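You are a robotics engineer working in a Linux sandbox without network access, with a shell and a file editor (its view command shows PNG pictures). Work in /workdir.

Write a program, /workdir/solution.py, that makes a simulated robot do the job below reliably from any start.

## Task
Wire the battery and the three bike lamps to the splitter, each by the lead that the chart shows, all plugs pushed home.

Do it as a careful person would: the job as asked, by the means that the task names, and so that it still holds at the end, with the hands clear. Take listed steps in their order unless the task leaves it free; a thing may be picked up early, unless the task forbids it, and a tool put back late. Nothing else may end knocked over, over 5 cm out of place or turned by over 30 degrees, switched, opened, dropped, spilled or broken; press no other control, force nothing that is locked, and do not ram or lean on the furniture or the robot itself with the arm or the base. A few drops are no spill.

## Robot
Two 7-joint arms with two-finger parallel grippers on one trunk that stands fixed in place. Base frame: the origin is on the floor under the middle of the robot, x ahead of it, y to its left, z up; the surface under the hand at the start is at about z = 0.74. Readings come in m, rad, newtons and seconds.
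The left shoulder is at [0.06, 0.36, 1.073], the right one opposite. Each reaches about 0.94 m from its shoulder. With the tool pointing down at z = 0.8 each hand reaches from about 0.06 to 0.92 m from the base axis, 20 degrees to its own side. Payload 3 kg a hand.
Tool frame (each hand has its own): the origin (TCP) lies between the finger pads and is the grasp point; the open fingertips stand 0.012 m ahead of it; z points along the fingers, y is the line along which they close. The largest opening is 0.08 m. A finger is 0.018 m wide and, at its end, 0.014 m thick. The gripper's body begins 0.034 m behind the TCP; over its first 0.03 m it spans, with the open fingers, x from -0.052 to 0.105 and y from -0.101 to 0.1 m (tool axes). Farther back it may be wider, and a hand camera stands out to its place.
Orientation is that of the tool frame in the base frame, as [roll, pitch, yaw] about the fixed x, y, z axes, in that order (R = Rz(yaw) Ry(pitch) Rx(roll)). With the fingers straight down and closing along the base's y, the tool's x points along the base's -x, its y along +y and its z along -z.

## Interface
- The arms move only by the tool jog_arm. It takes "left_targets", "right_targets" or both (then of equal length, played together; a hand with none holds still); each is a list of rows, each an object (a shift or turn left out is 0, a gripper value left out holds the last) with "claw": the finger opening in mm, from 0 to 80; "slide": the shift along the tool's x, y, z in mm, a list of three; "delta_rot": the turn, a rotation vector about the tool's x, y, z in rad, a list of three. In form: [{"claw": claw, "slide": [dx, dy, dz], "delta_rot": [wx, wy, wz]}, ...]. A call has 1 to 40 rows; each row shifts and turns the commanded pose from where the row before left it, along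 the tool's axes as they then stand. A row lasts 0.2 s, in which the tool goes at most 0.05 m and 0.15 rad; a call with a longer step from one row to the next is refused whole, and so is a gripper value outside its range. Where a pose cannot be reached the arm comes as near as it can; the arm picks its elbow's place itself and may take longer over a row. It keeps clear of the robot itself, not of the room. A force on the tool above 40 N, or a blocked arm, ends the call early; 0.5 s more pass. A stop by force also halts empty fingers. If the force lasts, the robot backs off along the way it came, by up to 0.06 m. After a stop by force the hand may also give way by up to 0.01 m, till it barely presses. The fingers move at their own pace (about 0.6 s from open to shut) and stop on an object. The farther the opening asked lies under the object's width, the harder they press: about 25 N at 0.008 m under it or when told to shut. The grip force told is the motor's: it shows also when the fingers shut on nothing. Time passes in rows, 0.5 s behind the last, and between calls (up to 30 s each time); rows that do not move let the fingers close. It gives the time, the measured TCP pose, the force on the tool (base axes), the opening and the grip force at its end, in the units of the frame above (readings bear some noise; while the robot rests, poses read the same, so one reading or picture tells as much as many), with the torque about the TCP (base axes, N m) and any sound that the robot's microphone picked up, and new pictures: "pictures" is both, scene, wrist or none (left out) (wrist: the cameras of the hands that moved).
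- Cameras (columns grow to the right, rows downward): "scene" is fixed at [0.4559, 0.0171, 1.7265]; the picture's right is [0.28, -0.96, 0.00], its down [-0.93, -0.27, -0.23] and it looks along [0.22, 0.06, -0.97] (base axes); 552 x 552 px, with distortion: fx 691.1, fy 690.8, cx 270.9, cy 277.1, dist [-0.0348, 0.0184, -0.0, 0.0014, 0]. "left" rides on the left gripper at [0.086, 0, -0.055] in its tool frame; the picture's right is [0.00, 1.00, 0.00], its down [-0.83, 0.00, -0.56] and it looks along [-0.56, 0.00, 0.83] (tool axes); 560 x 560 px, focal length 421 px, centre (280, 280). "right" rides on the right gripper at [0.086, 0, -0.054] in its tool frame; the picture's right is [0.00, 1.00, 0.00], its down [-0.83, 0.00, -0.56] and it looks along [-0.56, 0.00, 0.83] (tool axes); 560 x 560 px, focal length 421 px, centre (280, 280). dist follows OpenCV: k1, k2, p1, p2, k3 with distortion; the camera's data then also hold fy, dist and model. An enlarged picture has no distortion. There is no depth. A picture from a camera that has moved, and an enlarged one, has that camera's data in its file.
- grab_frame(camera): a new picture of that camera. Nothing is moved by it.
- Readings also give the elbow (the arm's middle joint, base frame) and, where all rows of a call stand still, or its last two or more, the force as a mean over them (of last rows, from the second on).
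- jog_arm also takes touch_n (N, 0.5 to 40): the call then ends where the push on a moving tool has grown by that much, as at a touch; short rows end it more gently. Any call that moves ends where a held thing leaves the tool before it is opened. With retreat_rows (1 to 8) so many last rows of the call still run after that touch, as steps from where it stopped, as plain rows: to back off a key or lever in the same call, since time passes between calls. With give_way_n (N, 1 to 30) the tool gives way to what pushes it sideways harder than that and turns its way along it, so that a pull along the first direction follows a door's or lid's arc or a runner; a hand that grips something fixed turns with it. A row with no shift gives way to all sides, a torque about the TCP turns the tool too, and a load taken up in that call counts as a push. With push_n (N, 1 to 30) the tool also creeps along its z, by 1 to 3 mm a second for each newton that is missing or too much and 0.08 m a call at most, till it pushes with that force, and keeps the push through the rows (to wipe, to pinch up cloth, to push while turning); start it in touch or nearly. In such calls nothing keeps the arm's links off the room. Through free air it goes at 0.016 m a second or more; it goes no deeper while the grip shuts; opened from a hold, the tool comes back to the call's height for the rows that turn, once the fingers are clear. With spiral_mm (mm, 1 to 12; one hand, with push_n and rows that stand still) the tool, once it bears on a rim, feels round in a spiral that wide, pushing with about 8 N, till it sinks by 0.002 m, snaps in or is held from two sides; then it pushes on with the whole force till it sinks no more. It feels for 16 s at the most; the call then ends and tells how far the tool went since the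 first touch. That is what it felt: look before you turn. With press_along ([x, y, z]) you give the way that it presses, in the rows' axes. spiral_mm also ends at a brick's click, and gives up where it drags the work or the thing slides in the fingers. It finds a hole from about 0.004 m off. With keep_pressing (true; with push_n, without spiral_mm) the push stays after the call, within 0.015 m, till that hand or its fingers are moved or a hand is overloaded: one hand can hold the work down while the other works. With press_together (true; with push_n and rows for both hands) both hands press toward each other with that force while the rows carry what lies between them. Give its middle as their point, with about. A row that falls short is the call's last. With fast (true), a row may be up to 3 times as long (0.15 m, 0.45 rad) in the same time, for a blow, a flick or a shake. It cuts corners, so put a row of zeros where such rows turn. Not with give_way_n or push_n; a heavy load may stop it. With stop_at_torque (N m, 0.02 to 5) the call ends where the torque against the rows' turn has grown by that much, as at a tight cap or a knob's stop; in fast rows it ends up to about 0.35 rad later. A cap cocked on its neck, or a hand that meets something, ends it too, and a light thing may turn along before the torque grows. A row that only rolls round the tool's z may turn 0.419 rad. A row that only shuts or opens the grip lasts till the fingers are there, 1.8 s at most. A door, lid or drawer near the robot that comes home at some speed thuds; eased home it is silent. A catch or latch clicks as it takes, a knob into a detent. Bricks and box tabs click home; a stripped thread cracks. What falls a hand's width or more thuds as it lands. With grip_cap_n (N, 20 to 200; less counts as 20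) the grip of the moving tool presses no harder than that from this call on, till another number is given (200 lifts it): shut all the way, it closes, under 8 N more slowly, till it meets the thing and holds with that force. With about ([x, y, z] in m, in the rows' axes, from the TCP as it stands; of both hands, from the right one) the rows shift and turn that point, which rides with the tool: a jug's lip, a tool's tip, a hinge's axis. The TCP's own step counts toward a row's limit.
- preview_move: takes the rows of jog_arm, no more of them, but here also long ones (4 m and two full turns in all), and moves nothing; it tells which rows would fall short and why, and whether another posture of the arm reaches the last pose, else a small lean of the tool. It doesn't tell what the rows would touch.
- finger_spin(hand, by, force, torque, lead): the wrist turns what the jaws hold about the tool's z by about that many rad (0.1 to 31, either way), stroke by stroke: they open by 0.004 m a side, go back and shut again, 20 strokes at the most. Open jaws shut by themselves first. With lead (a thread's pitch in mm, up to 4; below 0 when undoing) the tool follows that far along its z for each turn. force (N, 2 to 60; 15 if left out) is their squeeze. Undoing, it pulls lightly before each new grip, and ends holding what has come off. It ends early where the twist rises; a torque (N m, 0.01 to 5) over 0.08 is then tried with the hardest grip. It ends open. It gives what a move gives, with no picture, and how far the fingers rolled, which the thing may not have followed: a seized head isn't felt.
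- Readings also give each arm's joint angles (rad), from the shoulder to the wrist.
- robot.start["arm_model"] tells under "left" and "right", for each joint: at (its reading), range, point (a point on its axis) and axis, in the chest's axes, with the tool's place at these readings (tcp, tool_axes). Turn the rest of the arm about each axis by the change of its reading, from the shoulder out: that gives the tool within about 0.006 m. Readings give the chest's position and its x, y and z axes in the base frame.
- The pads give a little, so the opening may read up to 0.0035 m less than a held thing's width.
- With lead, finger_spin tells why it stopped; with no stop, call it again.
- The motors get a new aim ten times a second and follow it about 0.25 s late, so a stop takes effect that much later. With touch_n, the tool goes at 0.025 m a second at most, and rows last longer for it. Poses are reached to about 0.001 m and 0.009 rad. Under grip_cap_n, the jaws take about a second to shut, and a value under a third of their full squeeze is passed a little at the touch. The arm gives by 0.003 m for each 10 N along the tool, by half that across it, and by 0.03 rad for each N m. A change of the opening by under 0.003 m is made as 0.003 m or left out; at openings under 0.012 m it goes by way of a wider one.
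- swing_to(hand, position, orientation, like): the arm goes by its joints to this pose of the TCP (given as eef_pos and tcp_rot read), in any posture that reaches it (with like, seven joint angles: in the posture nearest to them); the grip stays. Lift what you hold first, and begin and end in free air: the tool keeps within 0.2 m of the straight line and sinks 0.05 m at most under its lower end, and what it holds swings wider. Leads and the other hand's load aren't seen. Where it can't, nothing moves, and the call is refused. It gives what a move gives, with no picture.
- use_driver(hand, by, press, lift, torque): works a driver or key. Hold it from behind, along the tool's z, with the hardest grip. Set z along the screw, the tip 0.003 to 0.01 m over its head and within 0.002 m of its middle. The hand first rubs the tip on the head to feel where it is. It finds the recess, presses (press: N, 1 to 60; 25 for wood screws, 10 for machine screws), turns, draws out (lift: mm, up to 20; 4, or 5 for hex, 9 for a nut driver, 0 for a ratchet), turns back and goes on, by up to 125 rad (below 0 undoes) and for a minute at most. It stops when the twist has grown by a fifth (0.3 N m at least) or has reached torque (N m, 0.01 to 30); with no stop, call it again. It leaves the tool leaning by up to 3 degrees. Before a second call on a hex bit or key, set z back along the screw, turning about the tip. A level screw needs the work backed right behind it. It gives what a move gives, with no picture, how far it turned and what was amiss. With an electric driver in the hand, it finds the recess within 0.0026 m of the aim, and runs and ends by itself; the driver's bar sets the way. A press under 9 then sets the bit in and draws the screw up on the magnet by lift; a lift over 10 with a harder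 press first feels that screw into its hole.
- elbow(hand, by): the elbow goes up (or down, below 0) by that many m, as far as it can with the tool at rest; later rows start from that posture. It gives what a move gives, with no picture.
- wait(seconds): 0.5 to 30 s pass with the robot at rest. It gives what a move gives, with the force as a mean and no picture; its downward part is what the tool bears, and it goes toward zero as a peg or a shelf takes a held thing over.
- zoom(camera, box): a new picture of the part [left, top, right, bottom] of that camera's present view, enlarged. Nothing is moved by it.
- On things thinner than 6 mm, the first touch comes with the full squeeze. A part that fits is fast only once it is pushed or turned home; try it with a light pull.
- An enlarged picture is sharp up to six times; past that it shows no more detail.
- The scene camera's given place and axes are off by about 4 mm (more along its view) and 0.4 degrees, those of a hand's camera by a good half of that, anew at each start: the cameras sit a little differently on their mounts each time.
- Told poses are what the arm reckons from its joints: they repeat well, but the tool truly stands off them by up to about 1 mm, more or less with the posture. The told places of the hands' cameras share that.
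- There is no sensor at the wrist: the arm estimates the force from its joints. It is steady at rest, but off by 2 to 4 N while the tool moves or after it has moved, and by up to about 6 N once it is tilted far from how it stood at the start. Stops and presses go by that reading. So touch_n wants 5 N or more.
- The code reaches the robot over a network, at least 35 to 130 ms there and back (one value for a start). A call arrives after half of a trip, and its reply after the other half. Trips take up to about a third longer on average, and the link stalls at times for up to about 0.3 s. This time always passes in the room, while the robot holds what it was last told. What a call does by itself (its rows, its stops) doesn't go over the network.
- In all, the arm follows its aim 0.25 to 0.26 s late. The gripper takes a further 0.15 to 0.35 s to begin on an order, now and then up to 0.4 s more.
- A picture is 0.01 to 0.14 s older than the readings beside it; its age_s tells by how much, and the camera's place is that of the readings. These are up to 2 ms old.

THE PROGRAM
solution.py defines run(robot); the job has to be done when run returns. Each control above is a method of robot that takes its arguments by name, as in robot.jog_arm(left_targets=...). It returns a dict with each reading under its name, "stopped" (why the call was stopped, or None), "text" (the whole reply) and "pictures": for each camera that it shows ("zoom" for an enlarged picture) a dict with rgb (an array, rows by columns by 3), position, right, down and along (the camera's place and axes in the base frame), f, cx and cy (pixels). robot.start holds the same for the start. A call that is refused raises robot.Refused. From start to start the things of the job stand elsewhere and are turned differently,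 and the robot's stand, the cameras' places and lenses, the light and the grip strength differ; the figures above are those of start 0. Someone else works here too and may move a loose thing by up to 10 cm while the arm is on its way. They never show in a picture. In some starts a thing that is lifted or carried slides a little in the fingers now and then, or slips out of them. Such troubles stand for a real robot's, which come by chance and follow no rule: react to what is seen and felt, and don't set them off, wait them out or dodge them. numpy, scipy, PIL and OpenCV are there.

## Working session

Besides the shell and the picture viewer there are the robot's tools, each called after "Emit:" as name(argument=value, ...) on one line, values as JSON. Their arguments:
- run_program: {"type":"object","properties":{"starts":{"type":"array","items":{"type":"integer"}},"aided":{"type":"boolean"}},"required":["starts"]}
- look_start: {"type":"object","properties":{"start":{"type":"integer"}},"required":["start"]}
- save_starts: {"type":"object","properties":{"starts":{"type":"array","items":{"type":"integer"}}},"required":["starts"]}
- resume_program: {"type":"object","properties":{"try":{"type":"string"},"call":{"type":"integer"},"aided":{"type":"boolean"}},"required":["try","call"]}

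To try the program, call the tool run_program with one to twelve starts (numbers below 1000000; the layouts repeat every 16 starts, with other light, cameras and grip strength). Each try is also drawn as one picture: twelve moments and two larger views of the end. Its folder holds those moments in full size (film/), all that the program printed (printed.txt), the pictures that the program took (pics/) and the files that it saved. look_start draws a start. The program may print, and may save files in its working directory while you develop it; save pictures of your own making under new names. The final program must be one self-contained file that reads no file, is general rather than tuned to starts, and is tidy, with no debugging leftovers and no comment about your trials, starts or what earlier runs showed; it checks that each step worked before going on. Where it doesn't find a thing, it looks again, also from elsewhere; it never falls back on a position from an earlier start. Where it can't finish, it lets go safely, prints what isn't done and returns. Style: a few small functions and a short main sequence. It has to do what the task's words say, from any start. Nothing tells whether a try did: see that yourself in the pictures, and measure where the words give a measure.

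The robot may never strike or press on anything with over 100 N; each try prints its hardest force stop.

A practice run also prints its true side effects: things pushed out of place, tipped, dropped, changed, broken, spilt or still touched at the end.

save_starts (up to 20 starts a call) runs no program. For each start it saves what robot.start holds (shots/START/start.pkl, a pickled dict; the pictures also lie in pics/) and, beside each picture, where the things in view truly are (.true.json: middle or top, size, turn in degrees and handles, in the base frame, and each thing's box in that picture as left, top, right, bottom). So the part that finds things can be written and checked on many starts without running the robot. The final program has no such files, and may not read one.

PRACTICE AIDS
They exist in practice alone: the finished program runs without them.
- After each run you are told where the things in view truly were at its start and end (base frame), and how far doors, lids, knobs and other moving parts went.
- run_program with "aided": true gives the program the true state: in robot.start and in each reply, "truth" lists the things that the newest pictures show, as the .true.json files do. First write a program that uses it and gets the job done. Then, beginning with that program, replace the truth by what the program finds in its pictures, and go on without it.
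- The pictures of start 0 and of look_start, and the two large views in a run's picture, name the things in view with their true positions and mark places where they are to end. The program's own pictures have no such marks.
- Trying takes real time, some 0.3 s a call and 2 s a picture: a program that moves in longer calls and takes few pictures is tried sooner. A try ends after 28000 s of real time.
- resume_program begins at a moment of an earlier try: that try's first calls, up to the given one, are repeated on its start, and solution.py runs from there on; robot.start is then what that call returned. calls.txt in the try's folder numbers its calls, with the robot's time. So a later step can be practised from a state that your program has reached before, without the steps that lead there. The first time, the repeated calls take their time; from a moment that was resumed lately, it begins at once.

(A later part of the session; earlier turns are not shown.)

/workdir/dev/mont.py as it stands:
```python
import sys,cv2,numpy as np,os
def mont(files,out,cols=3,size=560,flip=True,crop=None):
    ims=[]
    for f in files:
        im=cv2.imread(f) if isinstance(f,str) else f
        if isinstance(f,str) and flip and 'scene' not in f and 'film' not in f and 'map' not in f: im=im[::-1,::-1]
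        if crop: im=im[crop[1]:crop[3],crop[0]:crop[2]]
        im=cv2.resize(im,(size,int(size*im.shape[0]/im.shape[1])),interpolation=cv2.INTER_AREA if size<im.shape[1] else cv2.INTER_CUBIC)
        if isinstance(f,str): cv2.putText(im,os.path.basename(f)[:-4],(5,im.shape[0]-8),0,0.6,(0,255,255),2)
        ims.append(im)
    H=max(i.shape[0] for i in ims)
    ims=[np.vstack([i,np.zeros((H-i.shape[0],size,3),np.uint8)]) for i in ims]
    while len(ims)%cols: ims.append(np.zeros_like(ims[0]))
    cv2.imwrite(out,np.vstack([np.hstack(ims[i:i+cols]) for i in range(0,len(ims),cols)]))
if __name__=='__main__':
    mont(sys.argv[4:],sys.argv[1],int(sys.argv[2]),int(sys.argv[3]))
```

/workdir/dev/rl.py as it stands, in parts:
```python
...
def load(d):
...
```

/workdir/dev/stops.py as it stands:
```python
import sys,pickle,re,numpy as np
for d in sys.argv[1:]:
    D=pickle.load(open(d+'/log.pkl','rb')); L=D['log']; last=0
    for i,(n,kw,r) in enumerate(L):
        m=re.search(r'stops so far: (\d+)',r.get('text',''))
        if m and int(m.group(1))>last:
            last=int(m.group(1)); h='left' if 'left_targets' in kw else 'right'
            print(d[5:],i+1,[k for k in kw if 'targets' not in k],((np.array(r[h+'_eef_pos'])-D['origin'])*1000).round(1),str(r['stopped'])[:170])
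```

```bash
cd /workdir && diff <(sed -n '1,/development wrapper/p' runs/007_start0/solution.py) dev/main.py
```

```text
23c23,24
< FINGERTIP, FINGER_ROOM = 0.012, 0.004
---
> FINGERTIP, FINGER_ROOM, REACH = 0.012, 0.004, 0.79
> FIRST = 10
33c34
< Table = namedtuple('Table', 'plugs seated paint clutter front')
---
> Table = namedtuple('Table', 'plugs seated paint clutter bulky front')
138,140c139,142
<     def stretch(self, hand, pose):
<         """How far this pose is from the shoulder, along the floor."""
<         return np.linalg.norm((self.origin + self.axes @ pose[:3])[:2] - (0.06, 0.36 * SIDE[hand]))
---
>     def stretch(self, hand, *points):
>         """How far the farthest of these points is from the shoulder, along the floor."""
>         shoulder = (np.array([0.06, 0.36 * SIDE[hand], 0]) - self.origin) @ self.axes
>         return np.max(np.broadcast_arrays(*(np.linalg.norm((point - shoulder)[..., :2], axis=-1) for point in points)), axis=0)
180,181c182,183
<     def lower(self, hand, pose):
<         """Creeps down to this pose, stopping at a touch; gives how far above it the hand ended."""
---
>     def lower(self, hand, pose, beyond=0.0):
>         """Creeps down to the pose or so far beyond it, and backs off from a touch; gives how far above it that was."""
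183,186c185,190
<         rows = self.rows(hand, [near], 0.0025) + self.rows(hand, [pose], 0.0009, near)
<         if self.jog({hand: rows}, touch_n=6):
<             self.jog({hand: [{'slide': [0, 0, -0.5]}]})
<         return self.pose(hand)[2] - pose[2]
---
>         rows = self.rows(hand, [near], 0.0025) + self.rows(hand, [at_height(pose, pose[2] - beyond)], 0.0009, near)
>         touched = self.jog({hand: rows}, touch_n=6)
>         above = self.pose(hand)[2] - pose[2]
>         if touched:
>             self.jog({hand: [{'slide': [0, 0, -1]}]})
>         return above
226c230
<     return np.nan_to_num(np.clip(step, -0.3, 0.7)).mean(axis=-1)
---
>     return np.nan_to_num(0.7 * np.tanh(np.maximum(step, -0.3) / 0.7)).mean(axis=-1)
357c361,363
<     return Table(plugs, seated, paint, ~joined['table'] & inner, GRID[top[:, 420], 0, 0].min())
---
>     clutter = ~joined['table'] & inner
>     bulky = cv2.morphologyEx(clutter.view(np.uint8), cv2.MORPH_OPEN, cv2.getStructuringElement(cv2.MORPH_ELLIPSE, (11, 11))) > 0
>     return Table(plugs, seated, paint, clutter, bulky, GRID[top & (abs(GRID[..., 1]) < 0.01), 0].min())
406c412
<     """A cost for what lies under the open fingers, or between them and is not this lead."""
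---
>     """How many square millimetres of other cables, and of bulkier things, lie under or between the open fingers."""
408,409c414
<     beside = sum(covered(table.clutter, patch(at, heading, (-0.01, 0.01), across))
<                  for across in ((radius + 0.0035, reach), (-reach, -radius - 0.0035)))
---
>     beside = np.vstack([patch(at, heading, (-0.01, 0.01), across) for across in ((radius + 0.0035, reach), (-reach, -radius - 0.0035))])
412c417
<     return 0.004 * max(beside + others - 8, 0)
---
>     return max(covered(table.clutter, beside) + others - 8, 0), max(covered(table.bulky, beside) - 4, 0)
419c424,425
<             hindrance = crowding(table, plug.colour, at, heading + skew, radius) + 0.08 * abs(skew)
---
>             cables, bulk = crowding(table, plug.colour, at, heading + skew, radius)
>             hindrance = (0.0006 if skill is carry_plug else 0.003) * cables + 0.005 * bulk + 0.08 * abs(skew)
421,422c427,428
<                 yaw, stretch = wrist_yaw(hand, heading + skew), max(arms.stretch(hand, at), arms.stretch(hand, goal))
<                 if stretch < 0.79 and -3.75 < side * yaw < 1.85:
---
>                 yaw, stretch = wrist_yaw(hand, heading + skew), arms.stretch(hand, at, goal)
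>                 if stretch < REACH and -3.75 < side * yaw < 1.85:
451c457
<         if goal[0] < at[0] and start[0] - at[0] > 0.003 and at[1] < 0.28 and (
---
>         if goal[0] < at[0] - 0.005 and start[0] - at[0] > 0.003 and at[1] < 0.28 and (
457c463
<                        np.r_[start, 0, 0.43 if start[0] > -0.045 else 0.21], plug, goal)
---
>                        np.r_[start, 0, 0], plug, goal)
482,483c488,493
<     """Draws what lies in front of the move's spot away from the board with shut fingers."""
<     def on_table(x, y, tilt, lift):
---
>     """Draws what lies in front of the move's spot away from the board with shut fingers.
> 
>     Near the board the hand leans back to miss the units; it stands up as it goes, so that nothing wedges under it.
>     """
>     def on_table(x, y, lift):
>         tilt = np.interp(x, (-0.062, -0.042, -0.024), (0, 0.24, 0.43))
486,488c496,498
<     hand, (x, y, _, _, tilt), (end_x, end_y, _) = move.hand, move.pose, move.goal
<     arms.move({hand: [on_table(x, y, tilt, 0.1), on_table(x, y, tilt, 0.016)], **aside(hand)}, opening=0)
<     above = arms.lower(hand, on_table(x, y, tilt, -0.001))
---
>     hand, start = move.hand, move.pose[:2]
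>     arms.move({hand: [on_table(*start, 0.1), on_table(*start, 0.016)], **aside(hand)}, opening=0)
>     above = arms.lower(hand, on_table(*start, 0), 0.004)
490,493c500,503
<     lift = min(above - 0.001, 0.0012)
<     arms.move({hand: [on_table(x - 0.003, y, tilt, above - 0.001), on_table(x - 0.012, y, tilt, lift),
<                       on_table(min(x - 0.02, -0.055), y, 0.21, lift), on_table(end_x, end_y, 0.21, lift),
<                       on_table(end_x + 0.006, end_y, 0.21, 0.004), on_table(end_x + 0.006, end_y, 0.21, 0.05)]}, step=0.01)
---
>     way = np.linspace(start, move.goal[:2], 12)
>     lifts = np.interp(range(len(way)), (0, 2), (above, min(above, 0.0007))) + 0.0012
>     arms.move({hand: [on_table(*spot, lift) for spot, lift in zip(way, lifts)]
>                + [on_table(*way[-1] + (0.006, 0), lift) for lift in (0.004, 0.025, 0.05)]}, step=0.03)
496,497c506,507
< def pinch(arms, hand, pose, radius):
<     """Comes down to the pose and shuts on something of that radius."""
---
> def pinch(arms, hand, pose, radius, beyond=0.0):
>     """Comes down to the pose, or feels for the table beyond it, and shuts on something of that radius."""
499c509
<     above = arms.lower(hand, pose)
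---
>     above = arms.lower(hand, pose, beyond)
501c511
<     if above > radius + 0.001:
---
>     if above > max(radius - 0.002, 0.002):
517c527
<     pose = move.pose + np.r_[(seen.at - plug.at)[:2], 0.001, seen.heading - plug.heading, 0]
---
>     pose = move.pose + np.r_[(seen.at - plug.at)[:2], 0.0012, seen.heading - plug.heading, 0]
563c573
<     pinch(arms, move.hand, at_height(move.pose, FINGERTIP - 0.001), CABLE_RADIUS)
---
>     pinch(arms, move.hand, move.pose, CABLE_RADIUS, 0.004)
568c578,581
<     """Pushes the held plug in from the ready pose, harder if it sticks; tells whether it snapped home."""
---
>     """Pushes the held plug in from the ready pose; tells whether it snapped home.
> 
>     The grip slides under a hard push, so a plug that sticks half way is pushed on from behind its shoulder.
>     """
570,577c583,591
<     for force in (24, 30):
<         arms.jog({hand: [{}] * 3}, push_n=force, spiral_mm=6, press_along=[-1, 0, 0])
<         note('pushed', force, (arms.pose(hand) - ready) * 1000, 'snap' in arms.reply['text'], arms.reply['stopped'][:70])
<         if 'snap' in arms.reply['text']:
<             return True
<         if arms.pose(hand)[0] < ready[0] + 0.006:
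<             break
<     return False
---
>     arms.jog({hand: [{}] * 3}, push_n=FIRST, spiral_mm=6, press_along=[-1, 0, 0])
>     note('pushed', 1, (arms.pose(hand) - ready) * 1000, 'snap' in arms.reply['text'], arms.reply['stopped'][30:70])
>     if 'snap' not in arms.reply['text'] and arms.pose(hand)[0] > ready[0] + 0.007:
>         arms.grip(hand, 0.017)
>         arms.move({hand: [np.r_[-0.042, arms.pose(hand)[1], ready[2:]]]}, step=0.006, look=True)
>         arms.grip(hand, 0, pictures='wrist')
>         arms.jog({hand: [{}] * 12}, push_n=26, press_along=[-1, 0, 0], pictures='wrist')
>         note('pushed', 2, arms.pose(hand) * 1000, 'snap' in arms.reply['text'], arms.gap(hand), arms.reply['stopped'])
>     return 'snap' in arms.reply['text']
583c597
<     ready = np.r_[move.goal + pick_plug(arms, move) - (PLUG_HALF + PIN + 0.003, 0, 0), 0, 0]
---
>     ready = np.r_[move.goal + pick_plug(arms, move) + (-PLUG_HALF - PIN - 0.003, 0, 0.0007), 0, 0]
591c605
<         ready[:3] += offset[:3]
---
>         ready[1] += offset[1]
628a643
>         end = LEAD_LENGTH / 2 + 0.024 * side * (-1) ** rank  # staggered, so that no two plugs lie side by side
630c645
<         place = np.array([lane, side * np.clip(straight, 0.197, 0.24), PLUG_RADIUS])
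---
>         place = np.array([lane, side * np.clip(straight, end, 0.245), PLUG_RADIUS])
632c647
<             ready = any(move.cost < EASY for move in plug_grips(arms, table, None, plug, place))
---
>             ready = any(move.cost < EASY for move in plug_grips(arms, table, plug_in, plug, place))
634c649
<             ready = abs(plug.at[0] - lane) < 0.016 and side * plug.at[1] > 0.16
---
>             ready = abs(plug.at[0] - lane) < 0.016 and abs(side * plug.at[1] - end) < 0.018
653,654c668,669
< def open_place(table, colour, side):
<     """A place on this side of the table that is clear of the other leads."""
---
> def open_place(arms, table, colour, side, target):
>     """A place on this side that is clear of the other leads, and from where one hand reaches the target."""
658,659c673,675
<     allowed = (x < -0.145) & (x > table.front + 0.027) & (y > 0.16) & (y < 0.25)
<     return GRID[allowed][(room - 0.1 * np.hypot(x + 0.15, y - 0.2))[allowed].argmax()]
---
>     too_far = np.min([arms.stretch(hand, GRID, target) for hand in SIDE], axis=0) > REACH - 0.015
>     allowed = (x < -0.145) & (x > table.front + 0.027) & (y > 0.1) & (y < 0.245)
>     return GRID[allowed][(room - 0.1 * np.hypot(x + 0.15, y - 0.2) - too_far)[allowed].argmax()]
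670c686
<     return cheapest(arms, [*direct, *moves(arms, table, plug, open_place(table, colour, side))])
---
>     return cheapest(arms, [*direct, *moves(arms, table, plug, open_place(arms, table, colour, side, socket(free[0])))])
692,693d707
< 
< # ---- development wrapper
```

```bash
cd /workdir && grep -n "pushed" runs/010_start4/notes.txt runs/010_start7/notes.txt | head -40; sed -n 1,60p runs/010_start4/notes.txt | cut -c1-200
```

```text
runs/010_start4/notes.txt:70:[312s #126] pushed 1 [ 9.4  0.1 -2.5 -7.5 -4. ] False  it sank and bears again, or is held fro
runs/010_start4/notes.txt:71:[318s #130] pushed 2 [-40.3 -55.1  45.8   1.7 -19. ] False 0.0065 None
runs/010_start4/notes.txt:79:[352s #144] pushed 1 [ 8.8 -0.1 -0.8 -1.5 -0. ] False  it sank and bears again, or is held fro
runs/010_start4/notes.txt:80:[359s #148] pushed 2 [-40.2 -55.3  45.7   0.6 -17. ] False 0.0059 None
runs/010_start4/notes.txt:93:[417s #172] pushed 1 [  7.6  -0.2  -0.4   7.6 -16. ] False  it sank and bears again, or is held fro
runs/010_start4/notes.txt:94:[424s #176] pushed 2 [-40.3 -56.5  45.    1.7 -26. ] False 0.0062 None
runs/010_start4/notes.txt:102:[459s #191] pushed 1 [ 8.9 -0.6 -0.7  1.6  5. ] False  it sank and bears again, or is held fro
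runs/010_start4/notes.txt:103:[466s #195] pushed 2 [-40.9 -55.5  46.7   1.7 -23. ] False 0.0056 None
runs/010_start4/notes.txt:121:[542s #226] pushed 1 [  8.7   0.1  -0.6 -10.6   3. ] False  it sank and bears again, or is held fro
runs/010_start4/notes.txt:122:[549s #230] pushed 2 [-40.7 -55.   45.8  -1.5 -18. ] False 0.0062 None
runs/010_start4/notes.txt:130:[585s #243] pushed 1 [ 9.3 -0.1 -0.9  5.6 -0. ] False  it sank and bears again, or is held fro
runs/010_start4/notes.txt:131:[591s #247] pushed 2 [-36.6  20.5  48.4   6.7 -16. ] True 0.0062 None
runs/010_start4/notes.txt:139:[624s #259] pushed 1 [  9.    0.5  -0.7 -31.4 -18. ] False it sank and bears again, or is held from
runs/010_start4/notes.txt:140:[631s #263] pushed 2 [-40.7 212.2  45.8  -8.6 -19. ] False 0.0056 None
runs/010_start4/notes.txt:148:[665s #277] pushed 1 [ 9.3 -0.5 -0.9 13.6 -7. ] False it sank and bears again, or is held from
runs/010_start4/notes.txt:149:[672s #281] pushed 2 [-40.6 211.   44.8  -1.6 -23. ] False 0.0062 None
runs/010_start4/notes.txt:162:[725s #303] pushed 1 [ 8.9 -0.3 -1.6  5.6 -0. ] False it sank and bears again, or is held from
runs/010_start4/notes.txt:163:[732s #307] pushed 2 [-41.4 211.5  44.4   4.5 -21. ] False 0.0059 None
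runs/010_start4/notes.txt:171:[763s #320] pushed 1 [ 9.1  0.1 -0.5  5.6 -3. ] False it sank and bears again, or is held from
runs/010_start4/notes.txt:172:[770s #324] pushed 2 [-41.4 211.1  44.6  -4.7 -24. ] False 0.0062 None
runs/010_start4/notes.txt:190:[845s #355] pushed 1 [ 9.   0.3 -1.3 -6.5  4. ] False  it sank and bears again, or is held fro
runs/010_start4/notes.txt:191:[852s #359] pushed 2 [-41.1 -17.6  45.6   3.7 -15. ] False 0.0059 None
runs/010_start4/notes.txt:209:[924s #391] pushed 1 [ 10.8   0.3   0.7   0.9 -42. ] False  it sank and bears again, or is held fro
runs/010_start4/notes.txt:210:[932s #395] pushed 2 [-39.3 -17.4  47.2   1.7 -17. ] True 0.0056 None
runs/010_start4/notes.txt:232:[1009s #432] pushed 1 [ 11.5  -0.3   0.9  18.  -24. ] False  it sank and bears again, or is held fro
runs/010_start4/notes.txt:233:[1016s #436] pushed 2 [ -10.  -211.5   49.    -1.5    4. ] False 0.0000 None
runs/010_start4/notes.txt:257:    note('pushed', 1, (arms.pose(hand) - ready) * 1000, 'snap' in arms.reply['text'], arms.reply['stopped'][30:70])
runs/010_start7/notes.txt:72:[323s #132] pushed 1 [ 6.8 -0.4 -0.7  6.  -5. ] False  it sank and bears again, or is held fro
runs/010_start7/notes.txt:91:[416s #172] pushed 1 [ 8.  -0.3 -0.6  8.  -0. ] False  it sank and bears again, or is held fro
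runs/010_start7/notes.txt:92:[423s #176] pushed 2 [-41.3 -56.2  45.3   1.  -22. ] False 0.0058 None
runs/010_start7/notes.txt:106:[483s #201] pushed 1 [  7.    0.6  -1.4 -13.2  -5. ] False  it sank and bears again, or is held fro
runs/010_start7/notes.txt:131:[601s #251] pushed 1 [ 7.6  0.2 -0.8 -4.2 -4. ] False  it sank and bears again, or is held fro
runs/010_start7/notes.txt:132:[608s #255] pushed 2 [-41.3 -17.   45.2   3.  -17. ] False 0.0061 None
runs/010_start7/notes.txt:144:[672s #278] pushed 1 [  8.   -0.3  -0.2  10.1 -12. ] False  it sank and bears again, or is held fro
runs/010_start7/notes.txt:145:[679s #282] pushed 2 [-40.2 -17.5  43.9   4.2 -23. ] False 0.0065 None
runs/010_start7/notes.txt:153:[714s #295] pushed 1 [ 10.8  -0.4  -0.2  24.5 -24. ] False  it sank and bears again, or is held fro
runs/010_start7/notes.txt:154:[721s #299] pushed 2 [-39.5 -17.7  47.2   1.  -14. ] True 0.0058 None
runs/010_start7/notes.txt:172:[787s #329] pushed 1 [ 7.  -0.3 -1.2 10.  -2. ] False  it sank and bears again, or is held fro
runs/010_start7/notes.txt:193:[879s #369] pushed 1 [ 7.  -0.  -1.2  1.  -0. ] False  it sank and bears again, or is held fro
runs/010_start7/notes.txt:194:[886s #373] pushed 2 [-40.9  59.1  45.4   3.  -21. ] False 0.0063 None
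[7s #2] board [ 0.71  -0.066  0.74   0.   ] 0.6443 (array([ 0.7115, -0.0693,  0.7395, -0.0036]), array([ 0.7112, -0.0698,  0.7387,  0.0065])) (np.float64(0.47252416610717773), np.float64(0.41600021719
[9s #3] map 0 r(-69,-165,-95) r(-25,239,83) y(-178,-242,-97) y(-147,162,76) b(-36,-234,-90) b(-17,171,86) w(-191,-131,-106) w(-69,256,75)
[9s #3] move carry_plug R c=-0.22 y(-178,-242,-97) at(-178,-240,-97) to(-234,-224)
[14s #4] hover [ 0.8 -1. ] -0.4808 0.9353
[18s #6] above 0.0000
[20s #7] gap 0.0201
[20s #7] trouble the grip missed
[25s #10] map 1 r(-69,-164,-96) r(-24,239,83) y(-178,-242,-97) y(-147,162,79) b(-36,-234,-90) b(-17,170,85) w(-192,-131,-105) w(-70,256,74)
[25s #10] move carry_plug L c=-0.22 y(-147,162,79) at(-147,160,79) to(-234,176)
[30s #11] hover [-0.3  0.9] -1.0352 0.9425
[33s #13] above 0.0001
[34s #14] gap 0.0118
[45s #19] map 2 r(-68,-164,-96) r(-25,239,83) y(-171,-219,-97) y(-232,179,96) b(-35,-234,-90) b(-17,170,84) w(-193,-131,-103) w(-70,256,73)
[45s #19] move carry_plug R c=-0.22 y(-171,-219,-97) at(-170,-217,-97) to(-234,-224)
[50s #20] hover [ 0.6 -1.4] 0.3631 0.9387
[54s #22] above 0.0003
[55s #23] gap 0.0118
[65s #28] map 3 r(-68,-164,-96) r(-25,239,82) y(-238,-225,-89) y(-235,177,100) b(-35,-233,-90) b(-17,171,85) w(-193,-130,-103) w(-70,256,74)
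[65s #28] move carry_plug R c=-0.15 w(-193,-130,-103) at(-192,-128,-103) to(-197,-176)
[70s #29] hover [ 0.  -2.6] 1.0149 0.9616
[75s #32] above 0.0001
[76s #33] gap 0.0115
[85s #38] map 4 r(-68,-164,-97) r(-25,239,83) y(-238,-225,-90) y(-234,177,100) b(-35,-234,-90) b(-17,171,85) w(-199,-176,-90) w(-86,209,70)
[85s #38] move rake L c=-0.07 w(-86,209,70) at(-66,201,0) to(-110,187)
[93s #41] above 0.0012
[99s #43] map 5 r(-68,-164,-96) r(-25,239,83) y(-237,-225,-90) y(-235,177,100) b(-35,-233,-90) b(-17,171,85) w(-199,-176,-90) w(-116,218,77)
[99s #43] move carry_plug L c=-0.15 w(-116,218,77) at(-116,216,77) to(-197,224)
[104s #44] hover [-0.3  1.2] -0.8209 0.9461
[107s #46] above 0.0003
[108s #47] gap 0.0118
[118s #52] map 6 r(-68,-164,-96) r(-25,239,82) y(-238,-225,-90) y(-235,177,99) b(-36,-233,-90) b(-17,171,85) w(-199,-179,-96) w(-198,225,91)
[118s #52] move rake R c=0.01 r(-68,-164,-96) at(-49,-156,0) to(-110,-145)
[126s #55] above 0.0011
[132s #57] map 7 r(-128,-151,-111) r(-25,239,83) y(-238,-225,-90) y(-234,177,100) b(-36,-233,-91) b(-16,171,85) w(-199,-179,-96) w(-197,226,91)
[132s #57] move carry_plug R c=-0.06 r(-128,-151,-111) at(-127,-150,-101) to(-159,-224)
[137s #58] hover [ 0.2 -2.1] 0.5839 0.9501
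[142s #61] above 0.0000
[143s #62] gap 0.0118
[153s #67] map 8 r(-161,-226,-90) r(-49,160,69) y(-238,-226,-89) y(-235,177,100) b(-36,-234,-90) b(-17,171,84) w(-199,-179,-97) w(-198,225,91)
[153s #67] move rake L c=0.04 r(-49,160,69) at(-43,124,0) to(-110,116)
[161s #70] above 0.0014
[167s #72] map 9 r(-163,-233,-95) r(-105,164,68) y(-238,-226,-90) y(-235,177,99) b(-35,-234,-90) b(-17,170,84) w(-199,-179,-97) w(-198,226,90)
[167s #72] move carry_cable L c=-0.01 r(-105,164,68) at(-118,129,67) to(-159,176)
[176s #76] above 0.0013
[177s #77] gap 0.0019
[187s #82] map 10 r(-161,-228,-95) r(-159,177,91) y(-237,-226,-90) y(-235,177,100) b(-35,-233,-90) b(-17,171,84) w(-198,-179,-96) w(-198,225,91)
[187s #82] move rake R c=0.11 b(-35,-233,-90) at(-20,-225,0) to(-110,-210)
[195s #85] above 0.0010
[201s #87] map 11 r(-161,-228,-95) r(-160,176,91) y(-238,-226,-90) y(-235,176,100) b(-127,-220,-109) b(-18,167,85) w(-199,-179,-97) w(-198,225,90)
[201s #87] move rake R c=0.19 b(-18,167,85) at(-20,59,0) to(-110,55)
[209s #90] above 0.0009
[216s #92] map 12 r(-161,-228,-95) r(-159,177,91) y(-238,-226,-89) y(-235,176,100) b(-128,-224,-103) b(-50,154,47) w(-199,-179,-96) w(-198,225,91)
[216s #92] move carry_cable L c=0.12 b(-50,154,47) at(-107,83,53) to(-122,224)
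[224s #96] above 0.0011
[226s #97] gap 0.0025
[237s #102] map 13 r(-161,-228,-95) r(-159,177,91) y(-238,-226,-90) y(-235,177,100) b(-139,-133,-140) b(-125,229,94) w(-199,-179,-96) w(-198,225,91)
[237s #102] move carry_plug R c=0.04 b(-139,-133,-140) at(-138,-131,210) to(-122,-176)
[245s #103] hover [-0.6 -1. ] 0.1947 0.9595
[249s #106] above 0.0035
[250s #107] gap 0.0112
```

```bash
cd /workdir && sed -n 1,140p runs/010_start6/notes.txt | grep -E "move|map|trouble" | cut -c1-220
```

```text
[8s #3] map 0 r(-72,-136,-89) r(-83,266,91) y(-138,-58,-96) y(-96,343,83) b(-39,-170,-93) b(-14,233,87) w(-110,-244,-90) w(-201,132,131)
[8s #3] move carry_plug R c=-0.22 w(-201,132,131) at(-199,131,131) to(-232,176)
[30s #12] map 1 r(-72,-136,-89) r(-83,266,92) y(-138,-58,-96) y(-95,343,84) b(-39,-170,-93) b(-14,232,86) w(-106,-195,-89) w(-234,181,108)
[30s #12] move carry_cable R c=-0.12 w(-106,-195,-89) at(-112,-127,-78) to(-232,-224)
[55s #22] map 2 r(-72,-136,-89) r(-83,266,92) y(-139,-58,-96) y(-95,343,83) b(-39,-169,-94) b(-14,233,86) w(-234,-225,-94) w(-221,179,97)
[55s #22] move carry_plug R c=-0.15 y(-139,-58,-96) at(-138,-56,-96) to(-195,-176)
[76s #31] map 3 r(-72,-136,-88) r(-83,267,92) y(-197,-176,-90) y(-117,216,75) b(-39,-170,-93) b(-15,233,86) w(-234,-225,-96) w(-221,179,98)
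[76s #31] move carry_plug L c=-0.15 y(-117,216,75) at(-118,214,75) to(-195,224)
[97s #40] map 4 r(-72,-136,-89) r(-82,267,92) y(-196,-176,-94) y(-195,227,91) b(-39,-170,-93) b(-14,233,86) w(-234,-225,-93) w(-220,179,97)
[97s #40] move rake L c=0.00 r(-82,267,92) at(-59,259,0) to(-110,241)
[112s #45] map 5 r(-73,-137,-88) r(-125,260,103) y(-197,-176,-95) y(-195,227,91) b(-39,-170,-93) b(-14,233,86) w(-234,-225,-94) w(-221,179,97)
[112s #45] move carry_plug L c=-0.08 r(-125,260,103) at(-125,258,103) to(-159,245)
[133s #54] map 6 r(-72,-138,-89) r(-158,250,93) y(-197,-177,-95) y(-195,227,92) b(-39,-170,-93) b(-14,233,86) w(-234,-225,-93) w(-220,179,97)
[133s #54] move carry_plug L c=-0.08 r(-158,250,93) at(-158,248,93) to(-159,245)
[152s #63] map 7 r(-70,-141,-87) r(-158,249,93) y(-196,-176,-95) y(-195,227,92) b(-39,-169,-93) b(-14,233,88) w(-234,-225,-94) w(-220,179,98)
[152s #63] move carry_plug L c=-0.02 r(-158,249,93) at(-158,247,93) to(-159,244)
[172s #72] map 8 r(-70,-142,-82) r(-158,247,91) y(-197,-176,-94) y(-195,227,92) b(-39,-169,-93) b(-14,233,87) w(-235,-225,-93) w(-220,179,97)
[172s #72] move carry_cable L c=-0.02 r(-158,247,91) at(-156,212,89) to(-159,243)
[194s #82] map 9 r(-66,-147,-69) r(-157,243,89) y(-196,-177,-94) y(-195,227,91) b(-39,-169,-93) b(-14,234,86) w(-234,-225,-93) w(-220,179,97)
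[194s #82] move carry_cable L c=-0.00 r(-157,243,89) at(-157,196,85) to(-159,238)
[215s #92] map 10 r(-64,-153,-70) r(-158,237,94) y(-197,-176,-94) y(-195,227,91) b(-39,-170,-93) b(-14,233,88) w(-234,-225,-96) w(-220,179,98)
[215s #92] move carry_cable L c=0.01 r(-158,237,94) at(-156,180,82) to(-159,230)
[237s #102] map 11 r(-64,-159,-77) r(-164,231,98) y(-196,-177,-93) y(-195,227,92) b(-39,-170,-94) b(-14,233,86) w(-234,-225,-94) w(-220,179,98)
[237s #102] move carry_cable L c=0.01 r(-164,231,98) at(-156,165,88) to(-159,224)
[260s #112] map 12 r(-70,-163,-86) r(-170,224,102) y(-197,-176,-94) y(-195,227,92) b(-39,-170,-94) b(-14,233,86) w(-234,-225,-95) w(-220,179,98)
[260s #112] move carry_cable L c=0.03 r(-170,224,102) at(-158,148,100) to(-159,222)
[283s #122] map 13 r(-77,-167,-56) r(-159,221,84) y(-196,-177,-93) y(-195,227,92) b(-39,-169,-92) b(-13,233,86) w(-234,-225,-94) w(-220,179,96)
[283s #122] move carry_plug L c=-0.08 r(-159,221,84) at(-160,219,84) to(-159,220)
[303s #131] map 14 r(-79,-171,-65) r(-157,223,88) y(-196,-177,-95) y(-195,227,92) b(-39,-170,-94) b(-14,233,84) w(-234,-225,-94) w(-220,179,98)
[303s #131] move carry_plug L c=-0.02 r(-157,223,88) at(-157,221,88) to(-159,216)
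[323s #140] map 15 r(-78,-175,-72) r(-156,220,90) y(-196,-177,-93) y(-195,227,91) b(-39,-170,-94) b(-13,233,86) w(-234,-225,-93) w(-220,179,97)
[323s #140] move rake R c=0.00 r(-78,-175,-72) at(-58,-167,0) to(-110,-156)
[338s #145] map 16 r(-120,-182,-87) r(-157,220,88) y(-196,-177,-95) y(-195,227,92) b(-39,-169,-93) b(-13,233,87) w(-234,-225,-95) w(-220,179,97)
[338s #145] move carry_plug R c=-0.08 r(-120,-182,-87) at(-120,-180,-87) to(-159,-224)
[359s #154] map 17 r(-159,-224,-90) r(-153,180,81) y(-197,-177,-94) y(-194,227,93) b(-39,-170,-94) b(-13,233,87) w(-234,-225,-95) w(-219,180,97)
[359s #154] move rake R c=0.08 b(-39,-170,-94) at(-20,-162,0) to(-110,-150)
[375s #159] map 18 r(-159,-224,-90) r(-154,180,81) y(-197,-177,-94) y(-195,227,91) b(-128,-153,-114) b(-13,231,87) w(-234,-225,-94) w(-220,179,97)
[375s #159] move carry_plug L c=0.01 b(-128,-153,-114) at(-127,-151,-114) to(-122,-176)
[396s #168] map 19 r(-155,-226,-89) r(-151,179,81) y(-196,-177,-95) y(-194,227,91) b(-122,-178,-91) b(-15,211,72) w(-234,-225,-95) w(-220,180,97)
[396s #168] move rake L c=0.14 b(-15,211,72) at(-20,148,0) to(-110,138)
[412s #173] map 20 r(-155,-225,-90) r(-151,179,82) y(-197,-176,-94) y(-195,227,92) b(-124,-184,-97) b(-85,203,57) w(-234,-224,-96) w(-220,180,98)
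[412s #173] move carry_cable L c=0.07 b(-85,203,57) at(-109,164,59) to(-122,224)
[435s #183] map 21 r(-155,-225,-90) r(-151,179,82) y(-196,-176,-95) y(-195,227,91) b(-125,-181,-94) b(-120,222,90) w(-234,-224,-95) w(-220,179,98)
[435s #183] move carry_plug R c=0.06 b(-125,-181,-94) at(-125,-179,-94) to(-122,-176)
[454s #192] map 22 r(-155,-226,-89) r(-151,179,81) y(-197,-176,-95) y(-195,227,92) b(-123,-177,-91) b(-119,227,89) w(-234,-225,-94) w(-220,179,98)
[454s #192] move plug_in L c=-0.04 b(-119,227,89) at(-119,225,89) to(0,-57)
[487s #204] trouble the left hand fell short
[499s #210] map 23 r(-163,-226,-89) r(-158,178,83) y(-197,-176,-94) y(-195,227,92) b(-142,-188,-81) b(-127,-62,-11) w(-234,-225,-93) w(-220,179,98)
[499s #210] move plug_in R c=-0.04 b(-127,-62,-11) at(-129,-61,-11) to(0,-57)
[530s #223] trouble the right hand fell short
[534s #226] map 24 r(-162,-226,-89) r(-158,178,82) y(-196,-177,-95) y(-195,227,92) b(-130,-185,-80) w(-234,-225,-92) w(-220,179,97)
[534s #226] move plug_in R c=-0.04 b(-130,-185,-80) at(-130,-183,-80) to(0,-133)
[565s #238] trouble the right hand fell short
[576s #243] map 25 r(-160,-225,-85) r(-156,179,81) y(-197,-176,-95) y(-195,227,92) b(-151,-165,-70) w(-234,-225,-92) w(-220,179,97)
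[576s #243] move carry_cable R c=0.09 b(-151,-165,-70) at(-164,-126,-79) to(-197,-245)
[598s #253] map 26 r(-198,-304,-87) r(-160,98,77) y(-211,-172,-100) y(-195,229,93) b(-199,-245,-87) w(-235,-225,-93) w(-220,179,96)
[598s #253] move plug_in R c=-0.04 b(-199,-245,-87) at(-199,-243,-87) to(0,-133)
[633s #265] trouble the right hand fell short
[643s #270] map 27 r(-198,-303,-90) r(-160,99,72) y(-210,-173,-99) y(-195,230,93) b(-145,-169,-63) w(-234,-225,-96) w(-220,179,97)
[643s #270] move plug_in R c=-0.04 b(-145,-169,-63) at(-146,-167,-63) to(0,-133)
```

```bash
cd /workdir && cat > dev/calls.py <<'EOF'
import sys,pickle,re,numpy as np
from scipy.spatial.transform import Rotation as R
np.set_printoptions(precision=1,suppress=True,linewidth=200)
d=sys.argv[1]; D=pickle.load(open(d+'/log.pkl','rb')); L=D['log']
def pose(r,h):
    e=R.from_matrix(D['axes'].T@R.from_euler('xyz',r[h+'_tcp_rot']).as_matrix()@np.diag([-1,1,-1])).as_rotvec()
    return np.r_[(np.array(r[h+'_eef_pos'])-D['origin'])@D['axes']*1000,np.degrees(e)]
for i in range(int(sys.argv[2])-1,int(sys.argv[3])):
    n,kw,r=L[i]
    hs=[h for h in('left','right') if h+'_targets' in kw]
    h=hs[0] if hs else 'left'
    rows=kw.get(h+'_targets',[])
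    tot=np.sum([x.get('slide',[0,0,0]) for x in rows],axis=0) if rows else 0
    print(i+1,'%.1f'%r['t'],h[0],len(rows),tot,{k:v for k,v in kw.items() if 'targets' not in k},pose(r,h),'F',np.array(r[h+'_force']),'gap %.1f'%(r[h+'_finger_gap']*1000),'gf',r[h+'_grasp_force'],str(r['stopped'])[:int(sys.argv[4]) if len(sys.argv)>4 else 60],'SNAP' if 'snap' in r['text'] else '')
EOF
python3 dev/calls.py runs/010_start6 197 206; python3 dev/calls.py runs/010_start6 216 226;  python3 dev/calls.py runs/010_start4 124 134
```

```text
197 469.1 l 23 [  34.4 -242.4  -36.5] {'pictures': 'wrist'} [-46.6 -57.1  50.7  -0.3  -0.1  -0.1] F [ 0.   1.  -0.1] gap 11.8 gf 29.1 None 
198 470.2 l 2 [-18.9   0.9   1.8] {'pictures': 'none'} [-28.4 -56.4  48.7   0.2   0.1  -0.1] F [ 0.   1.3 -1.6] gap 11.8 gf 29.1 None 
199 478.1 l 3 [0 0 0] {'push_n': 10, 'spiral_mm': 6, 'press_along': [-1, 0, 0]} [-20.1 -56.6  48.1   1.1   0.4   0.7] F [-2.3  2.   0.2] gap 11.8 gf 29.3 stopped in row 3 (left hand): it sank and bears again, or is 
200 479.5 l 1 [0 0 0] {} [-20.  -56.6  48.1   1.1   0.4   0.7] F [-0.4  1.2 -0.6] gap 16.7 gf 0.2 None 
201 480.9 l 4 [22.1  0.2 -0.7] {'pictures': 'wrist'} [-41.3 -57.3  49.    0.1   0.4   0.2] F [ 1.8  1.1 -1.3] gap 16.7 gf 0.0 None 
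202 482.2 l 1 [0 0 0] {'pictures': 'wrist'} [-41.4 -57.4  48.9   0.3   0.    0.1] F [ 1.4  0.9 -0.5] gap 6.8 gf 28.9 None 
203 485.2 l 12 [0 0 0] {'push_n': 26, 'press_along': [-1, 0, 0], 'pictures': 'wrist'} [-40.5 -58.7  45.1   0.3   1.2   0. ] F [-23.6   3.9   0.3] gap 6.8 gf 29.7 None 
204 486.6 l 4 [18.  -0.   0.4] {'pictures': 'none'} [-46.3 -56.9  48.7  -0.3   0.2  -0. ] F [ 0.9  1.1 -1.2] gap 6.8 gf 28.9 None 
205 488.8 l 8 [103.7  -0.   21. ] {'pictures': 'none'} [-150.5  -56.7   27.2    0.2   -0.    -0.1] F [-0.3  0.3 -0.3] gap 6.8 gf 29.1 None 
206 491.8 l 10 [-0.5 -0.2 12.2] {'touch_n': 6} [-149.9  -57.6   16.1   -0.1    0.5   -0.1] F [ 1.1  1.  -0.3] gap 6.8 gf 28.6 stopped in row 10 (left hand): the force on the tool changed 
216 511.5 r 2 [-18.3   1.6   0.4] {'pictures': 'none'} [-26.6 -56.   49.4   0.    0.    0.2] F [-1.6  0.2 -0.7] gap 12.1 gf 29.0 None 
217 519.3 r 3 [0 0 0] {'push_n': 10, 'spiral_mm': 6, 'press_along': [-1, 0, 0]} [-17.9 -55.7  48.8  -0.    0.8   0.6] F [-2.6  0.8 -0.6] gap 12.1 gf 29.1 stopped in row 3 (right hand): it sank and bears again, or i 
218 520.5 r 1 [0 0 0] {} [-17.9 -55.7  48.8  -0.    0.8   0.6] F [-0.7  1.  -0.9] gap 17.0 gf 0.1 None 
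219 522.2 r 5 [24.2  0.1 -0.3] {'pictures': 'wrist'} [-41.4 -55.7  49.1  -0.2  -0.    0.2] F [-1.2  0.6 -0.6] gap 17.0 gf 0.1 None 
220 523.4 r 1 [0 0 0] {'pictures': 'wrist'} [-41.4 -55.9  49.   -0.2   0.1   0.1] F [-1.2  0.  -0.6] gap 6.8 gf 28.6 None 
221 526.4 r 12 [0 0 0] {'push_n': 26, 'press_along': [-1, 0, 0], 'pictures': 'wrist'} [-36.1 -55.   47.8  -0.3   1.    0.2] F [-26.7  -2.1   3.2] gap 6.8 gf 28.9 None SNAP
222 528.5 r 1 [0 0 0] {} [-36.2 -55.1  48.2  -0.4   1.    0.2] F [-1.3  1.2 -0.1] gap 14.6 gf 0.0 None 
223 529.5 r 2 [  1.1  -0.2 -61.8] {'pictures': 'none'} [-27.9 -56.1 111.2   0.2  -0.1   0.2] F [-0.2  0.3 -0.7] gap 14.6 gf 0.1 None 
224 530.7 r 1 [0 0 0] {} [-27.8 -56.1 111.1   0.2  -0.1   0.2] F [-0.1  0.  -0.7] gap 22.6 gf 0.1 None 
225 531.5 r 1 [0. 0. 0.] {'pictures': 'none'} [-27.8 -56.1 111.    0.2  -0.1   0.2] F [-0.1  0.  -0.7] gap 22.6 gf 0.1 None 
226 533.9 l 9 [ -96.1 -319.7    3.9] {'pictures': 'wrist'} [-125.   179.4  284.6    0.1   14.9   -0.2] F [-1.3  2.4 -0.1] gap 14.6 gf 0.0 None 
124 302.1 r 23 [ -22.6 -112.3  -36.2] {'pictures': 'wrist'} [-43.7 -57.4  48.8  -0.    0.1   0.1] F [-0.9  0.2 -0.6] gap 11.5 gf 43.3 None 
125 303.2 r 2 [-17.3   1.   -0.6] {'pictures': 'none'} [-26.7 -55.9  49.7  -0.    0.1   0.1] F [-0.7  0.4 -0.8] gap 11.5 gf 44.3 None 
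126 311.6 r 3 [0 0 0] {'push_n': 10, 'spiral_mm': 6, 'press_along': [-1, 0, 0]} [-17.  -56.3  46.9  -0.    0.2  -0.4] F [-1.6 -0.6 -0.2] gap 11.5 gf 43.6 stopped in row 3 (right hand): it sank and bears again, or i 
127 312.7 r 1 [0 0 0] {} [-17.  -56.4  46.8  -0.    0.2  -0.4] F [-0.3 -0.5 -0.8] gap 16.4 gf 0.0 None 
128 314.3 r 5 [25.  -0.1 -2.5] {'pictures': 'wrist'} [-41.4 -56.6  49.   -0.    0.1   0.1] F [ 0.8 -0.2 -0.9] gap 16.4 gf 0.1 None 
129 315.4 r 1 [0 0 0] {'pictures': 'wrist'} [-41.4 -56.8  48.9  -0.    0.1   0.1] F [ 0.9 -0.8 -0.9] gap 6.2 gf 43.4 None 
130 318.4 r 12 [0 0 0] {'push_n': 26, 'press_along': [-1, 0, 0], 'pictures': 'wrist'} [-40.3 -55.1  45.8  -0.1   1.1   0.1] F [-27.2  -3.5   2.2] gap 6.5 gf 43.9 None 
131 319.8 r 4 [18.   0.   0.3] {'pictures': 'none'} [-48.7 -56.   48.8   0.2   0.1   0. ] F [ 0.   0.3 -0.8] gap 6.2 gf 44.0 None 
132 321.9 r 8 [101.3   0.1  21. ] {'pictures': 'none'} [-150.2  -56.8   27.4   -0.2   -0.     0. ] F [-0.2 -0.1 -0.6] gap 6.2 gf 44.6 None 
133 324.7 r 10 [-0.2  0.8 12.4] {'touch_n': 6} [-150.3  -55.5   17.1   -0.2   -0.     0. ] F [ 0.1 -0.5  0.4] gap 6.2 gf 44.1 stopped in row 10 (right hand): the force on the tool change 
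134 325.4 r 1 [ 0  0 -1] {} [-150.2  -55.6   18.1   -0.2   -0.     0. ] F [-0.1 -0.2 -0.7] gap 6.2 gf 45.0 None 
```

```bash
cd /workdir && grep -h "pushed" runs/005_*/notes.txt runs/007_*/notes.txt runs/004_*/notes.txt | cut -c1-80 | awk '{print}' | grep -B1 -A0 -E "pushed 30|False" | head -50; grep -h "pushed" runs/007_*/notes.txt | wc -l
```

```text
[254s #101] pushed 24 [ 15.5  -0.1  -0.5   4.8 -21. ] True stopped in row 3 (lef
[281s #111] pushed 24 [  9.7  -0.2   0.2   5.2 -35. ] False stopped in row 3 (ri
[292s #112] pushed 30 [ 16.2  -0.2  -2.3   8.6 -54. ] True stopped in row 3 (rig
--
[362s #144] pushed 24 [ 15.8  -0.5  -0.6   0.  -23. ] True stopped in row 3 (rig
[433s #173] pushed 24 [  9.2   0.1   1.3  -9.  -35. ] False stopped in row 3 (ri
[441s #174] pushed 30 [  9.8   0.2   1.5 -16.2 -63. ] False stopped in row 3 (ri
35grep: runs/004_*/notes.txt: No such file or directory
```

```bash
cd /workdir && python3 dev/calls.py runs/010_start4 4 8 200; python3 dev/stops.py runs/010_*; grep -E "move|map|trouble" runs/010_start5/notes.txt | sed -n 1,32p | cut -c1-200
```

```text
4 14.4 l 15 [ 95.8 319.7  -1.5] {'pictures': 'wrist'} [-221.9  499.9  300.    -0.    -0.1    0.4] F [ 0.1  1.3 -0.7] gap 80.0 gf 0.1 None 
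5 15.4 r 2 [ 0.1  1.5 39.7] {'pictures': 'none'} [-177.2 -241.6   26.8   -0.     0.3  -97.5] F [-0.3 -0.3 -0.5] gap 21.4 gf 0.0 None 
6 18.4 r 11 [ 0.4  0.1 13.6] {'touch_n': 6} [-176.7 -241.1   13.2    0.3   -0.2  -98. ] F [-0.2  0.5  1. ] gap 21.4 gf 0.3 None 
7 19.5 r 1 [0 0 0] {'pictures': 'wrist'} [-177.2 -241.4   13.1   -0.1   -0.1  -98.1] F [ 1.   0.9 -0.9] gap 20.1 gf 0.1 stopped in row 1 (right hand): the force on the tool passed its limit at 40 N (the readings are from after the stop); the commanded pose is now the measured one 
8 20.2 r 1 [0 0 0] {} [-177.2 -241.2   13.2   -0.1   -0.1  -98.1] F [ 0.6 -0.1 -1.6] gap 27.9 gf 0.0 None 
010_start4 7 ['pictures'] [-177.2 -241.4   13.1] stopped in row 1 (right hand): the force on the tool passed its limit at 40 N (the readings are from after the stop); the commanded pose is now the measured one
010_start4 60 ['touch_n'] [-126.3 -151.5   13.2] stopped in row 11 (right hand): the force on the tool passed its limit at 40 N (the readings are from after the stop); the commanded pose is now the measured one
010_start5 90 ['pictures'] [ -71.6 -149.4   25.4] stopped in row 7 (right hand): the force on the tool passed its limit at 40 N (the readings are from after the stop); the commanded pose is now the measured one
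010_start5 271 ['pictures'] [-130.1   -3.1   12.8] stopped in row 1 (right hand): the force on the tool passed its limit at 40 N (the readings are from after the stop); the commanded pose is now the measured one
010_start5 497 ['touch_n'] [-204.2   67.7   12.8] stopped in row 16 (right hand): the force on the tool passed its limit at 40 N (the readings are from after the stop); the commanded pose is now the measured one
010_start6 246 ['touch_n'] [-163.6 -126.8   12.2] stopped in row 15 (right hand): the force on the tool passed its limit at 40 N (the readings are from after the stop); the commanded pose is now the measured one
[10s #3] map 0 r(-58,-82,-91) r(-50,321,89) y(-200,-150,-115) y(-140,246,88) b(-16,-172,-88) b(-32,232,93) w(-156,-265,-97) w(-115,138,85)
[10s #3] move carry_plug L c=-0.22 y(-200,-150,-115) at(-199,-148,-115) to(-232,-224)
[32s #12] map 1 r(-58,-82,-91) r(-51,320,89) y(-232,-227,-90) y(-149,164,74) b(-16,-172,-87) b(-32,230,92) w(-156,-265,-98) w(-116,137,85)
[32s #12] move carry_plug L c=-0.22 y(-149,164,74) at(-150,162,74) to(-232,176)
[52s #21] map 2 r(-58,-82,-92) r(-50,320,89) y(-232,-226,-95) y(-233,177,92) b(-16,-172,-87) b(-32,231,93) w(-156,-265,-97) w(-115,138,85)
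[52s #21] move carry_plug R c=-0.15 w(-156,-265,-97) at(-155,-263,-97) to(-195,-245)
[72s #30] map 3 r(-58,-82,-91) r(-50,322,89) y(-231,-227,-95) y(-233,177,91) b(-16,-172,-87) b(-31,232,93) w(-198,-249,-95) w(-114,142,88)
[72s #30] move carry_plug R c=-0.15 w(-198,-249,-95) at(-198,-247,-95) to(-195,-244)
[93s #39] map 4 r(-58,-83,-91) r(-50,321,89) y(-232,-226,-96) y(-233,177,92) b(-16,-173,-88) b(-31,232,92) w(-196,-246,-90) w(-112,147,83)
[93s #39] move carry_plug L c=-0.15 w(-112,147,83) at(-112,145,83) to(-195,224)
[113s #48] map 5 r(-58,-83,-92) r(-50,321,90) y(-232,-227,-96) y(-233,176,91) b(-16,-172,-87) b(-32,231,93) w(-189,-180,-90) w(-196,224,90)
[113s #48] move rake L c=0.00 r(-58,-83,-92) at(-35,-75,0) to(-110,-70)
[129s #53] map 6 r(-129,-71,-116) r(-50,321,89) y(-232,-226,-95) y(-232,177,91) b(-16,-172,-87) b(-30,232,92) w(-190,-180,-88) w(-195,224,90)
[129s #53] move carry_plug L c=-0.08 r(-129,-71,-116) at(-128,-69,-116) to(-159,-224)
[151s #62] map 7 r(-160,-228,-93) r(-78,166,74) y(-232,-226,-97) y(-233,177,92) b(-16,-172,-89) b(-32,231,93) w(-189,-180,-89) w(-196,224,90)
[151s #62] move rake L c=0.00 r(-78,166,74) at(-58,159,0) to(-110,148)
[167s #67] map 8 r(-160,-228,-93) r(-122,173,90) y(-232,-227,-96) y(-233,177,91) b(-16,-172,-88) b(-32,232,92) w(-190,-180,-89) w(-196,224,91)
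[167s #67] move carry_plug L c=-0.08 r(-122,173,90) at(-122,171,90) to(-159,176)
[187s #76] map 9 r(-159,-226,-95) r(-159,177,92) y(-232,-226,-96) y(-233,177,92) b(-16,-172,-88) b(-32,232,93) w(-189,-180,-89) w(-196,224,92)
[187s #76] move rake L c=0.11 b(-32,232,93) at(-20,196,0) to(-110,183)
[203s #81] map 10 r(-159,-226,-96) r(-159,177,91) y(-232,-226,-96) y(-233,176,91) b(-16,-168,-80) b(-120,218,94) w(-190,-180,-90) w(-196,224,90)
[203s #81] move rake R c=0.16 b(-16,-168,-80) at(-20,-88,0) to(-110,-82)
[220s #86] map 11 r(-159,-226,-95) r(-158,177,90) y(-232,-226,-95) y(-233,176,91) b(-76,-157,-53) b(-122,234,97) w(-190,-180,-89) w(-196,224,90)
[220s #86] move rake R c=0.09 b(-76,-157,-53) at(-58,-151,0) to(-110,-140)
[228s #90] trouble stopped in row 7 (right hand): the force on the tool passed its limit at 40 N (the readings are from after the stop); the commanded pose is now the measured one
[234s #93] map 12 r(-159,-226,-95) r(-159,177,90) y(-232,-226,-96) y(-233,177,91) b(-82,-157,-66) b(-121,240,89) w(-189,-180,-90) w(-196,224,91)
[234s #93] move rake R c=0.11 b(-82,-157,-66) at(-78,-124,0) to(-110,-116)
[248s #98] map 13 r(-159,-227,-96) r(-160,177,91) y(-231,-227,-96) y(-234,177,93) b(-113,-163,-79) b(-122,241,88) w(-189,-180,-89) w(-197,224,90)
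[248s #98] move plug_in L c=-0.04 b(-122,241,88) at(-122,239,88) to(0,-57)
[282s #110] trouble the left hand fell short
[293s #116] map 14 r(-160,-227,-95) r(-161,177,90) y(-232,-227,-95) y(-235,177,92) b(-132,-181,-78) b(-127,-64,-7) w(-190,-181,-89) w(-198,224,92)
[293s #116] move plug_in L c=-0.04 b(-127,-64,-7) at(-129,-64,-7) to(0,-57)
```

```bash
cd /workdir && ls runs/010_start5 | head -20; cat runs/010_start5/printed.txt | head; python3 - <<'EOF'
import pickle
D=pickle.load(open('runs/010_start4/log.pkl','rb'))
print(D['log'][6][2]['text'][:1500])
EOF
python3 dev/calls.py runs/010_start5 87 91 100
```

```text
calls.txt
film
film.png
log.pkl
map00.png
map01.png
map02.png
map03.png
map04.png
map05.png
map06.png
map07.png
map08.png
map09.png
map10.png
map11.png
map12.png
map13.png
map14.png
map15.png
Not plugged in: battery, tail lamp, TAIL, IN, HELMET, helmet lamp
t: 19.5
left_eef_pos: [0.4903, 0.4296, 1.0389]
left_tcp_rot: [3.142, 0.001, -3.135]
left_force: [0.7, 1.6, -0.1]
left_mean force: [0.54, 1.39, -0.38]
left_ft_torque: [-0.18, 0.03, 0.18]
left_finger_gap: 0.08
left_grasp_force: 0.0
left_joint angles: [-0.162, -0.298, 0.003, 2.482, 0.002, 0.956, -0.154]
left_elbow: [0.046, 0.3581, 1.399]
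right_eef_pos: [0.5347, -0.3116, 0.7522]
right_tcp_rot: [-3.141, 0.002, 1.43]
right_force: [1.0, 0.9, -0.9]
right_mean force: [-0.97, 0.09, 3.33]
right_ft_torque: [-0.09, 0.2, -0.19]
right_finger_gap: 0.0201
right_grasp_force: 0.1
right_joint angles: [0.159, 0.487, -0.042, 2.423, 0.077, 0.234, 1.758]
right_elbow: [0.278, -0.329, 1.3141]
right joints allow a turn about the tool's z of: [1.047, -6.283]
chest position: [0.0002, 0.0, 1.073]
chest axes: [[1.0, 0.0, 0.0], [0.0, 1.0, 0.0], [0.0, 0.0, 1.0]]
stops so far: 1, the hardest at 40 N
stopped in row 1 (right hand): the force on the tool passed its limit at 40 N (the readings are from after the stop); the commanded pose is now the measured one
87 224.1 l 9 [ 95.6 318.2  -0.4] {'pictures': 'none'} [-220.   499.   299.1    0.1   -0.2    0. ] F [-1.4 -0.4  0.1] gap 0.0 gf 28.6 None 
88 225.7 r 16 [ 1.1  1.9 19.4] {'touch_n': 6} [ -56.6 -150.3   25.1    0.    -2.9   -0. ] F [1.6 0.6 0.7] gap 0.0 gf 28.8 stopped in row 5 (right hand): the force on the tool changed by as much as was asked; the commanded  
89 226.6 r 1 [ 0  0 -1] {} [ -57.8 -150.2   26.     0.    -2.9   -0. ] F [ 1.5  0.4 -0.1] gap 0.0 gf 28.9 None 
90 228.5 r 15 [ 46.5  10.  -36.3] {'pictures': 'none'} [ -70.7 -149.8   25.4   -0.5   -0.3    0.1] F [-0.3  1.9  2.7] gap 0.0 gf 0.1 stopped in row 7 (right hand): the force on the tool passed its limit at 40 N (the readings are from 
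91 229.7 r 1 [0 0 0] {} [ -70.8 -150.3   25.6   -0.4   -0.3   -0.1] F [0.  1.1 1.4] gap 14.1 gf 0.1 None 
```

```bash
cd /workdir && python3 dev/mont.py /tmp/m.png 1 740 runs/010_start5/map10.png runs/010_start5/map11.png runs/010_start5/map12.png; ls runs/010_start5/pics | sed -n 1,400p | grep png | awk -F_ '{print $1}' | tr '\n' ' ' | cut -c1-400
```

```text
000 000 000 001 001 002 002 004 004 005 005 009 016 016 017 017 021 028 028 029 029 033 040 040 041 041 045 052 052 053 053 057 063 063 070 070 072 072 076 082 082 089 089 090 090 094 100 100 106 106 112 112 120 120 126 126 128 128 131 132 137 138 139 147 147 148 148 152 153 158 159 160 165 165 166 166 170 171 176 177 178 185 185 187 187 191 197 197 199 199 202 203 208 209 210 217 217 218 218 223 
```

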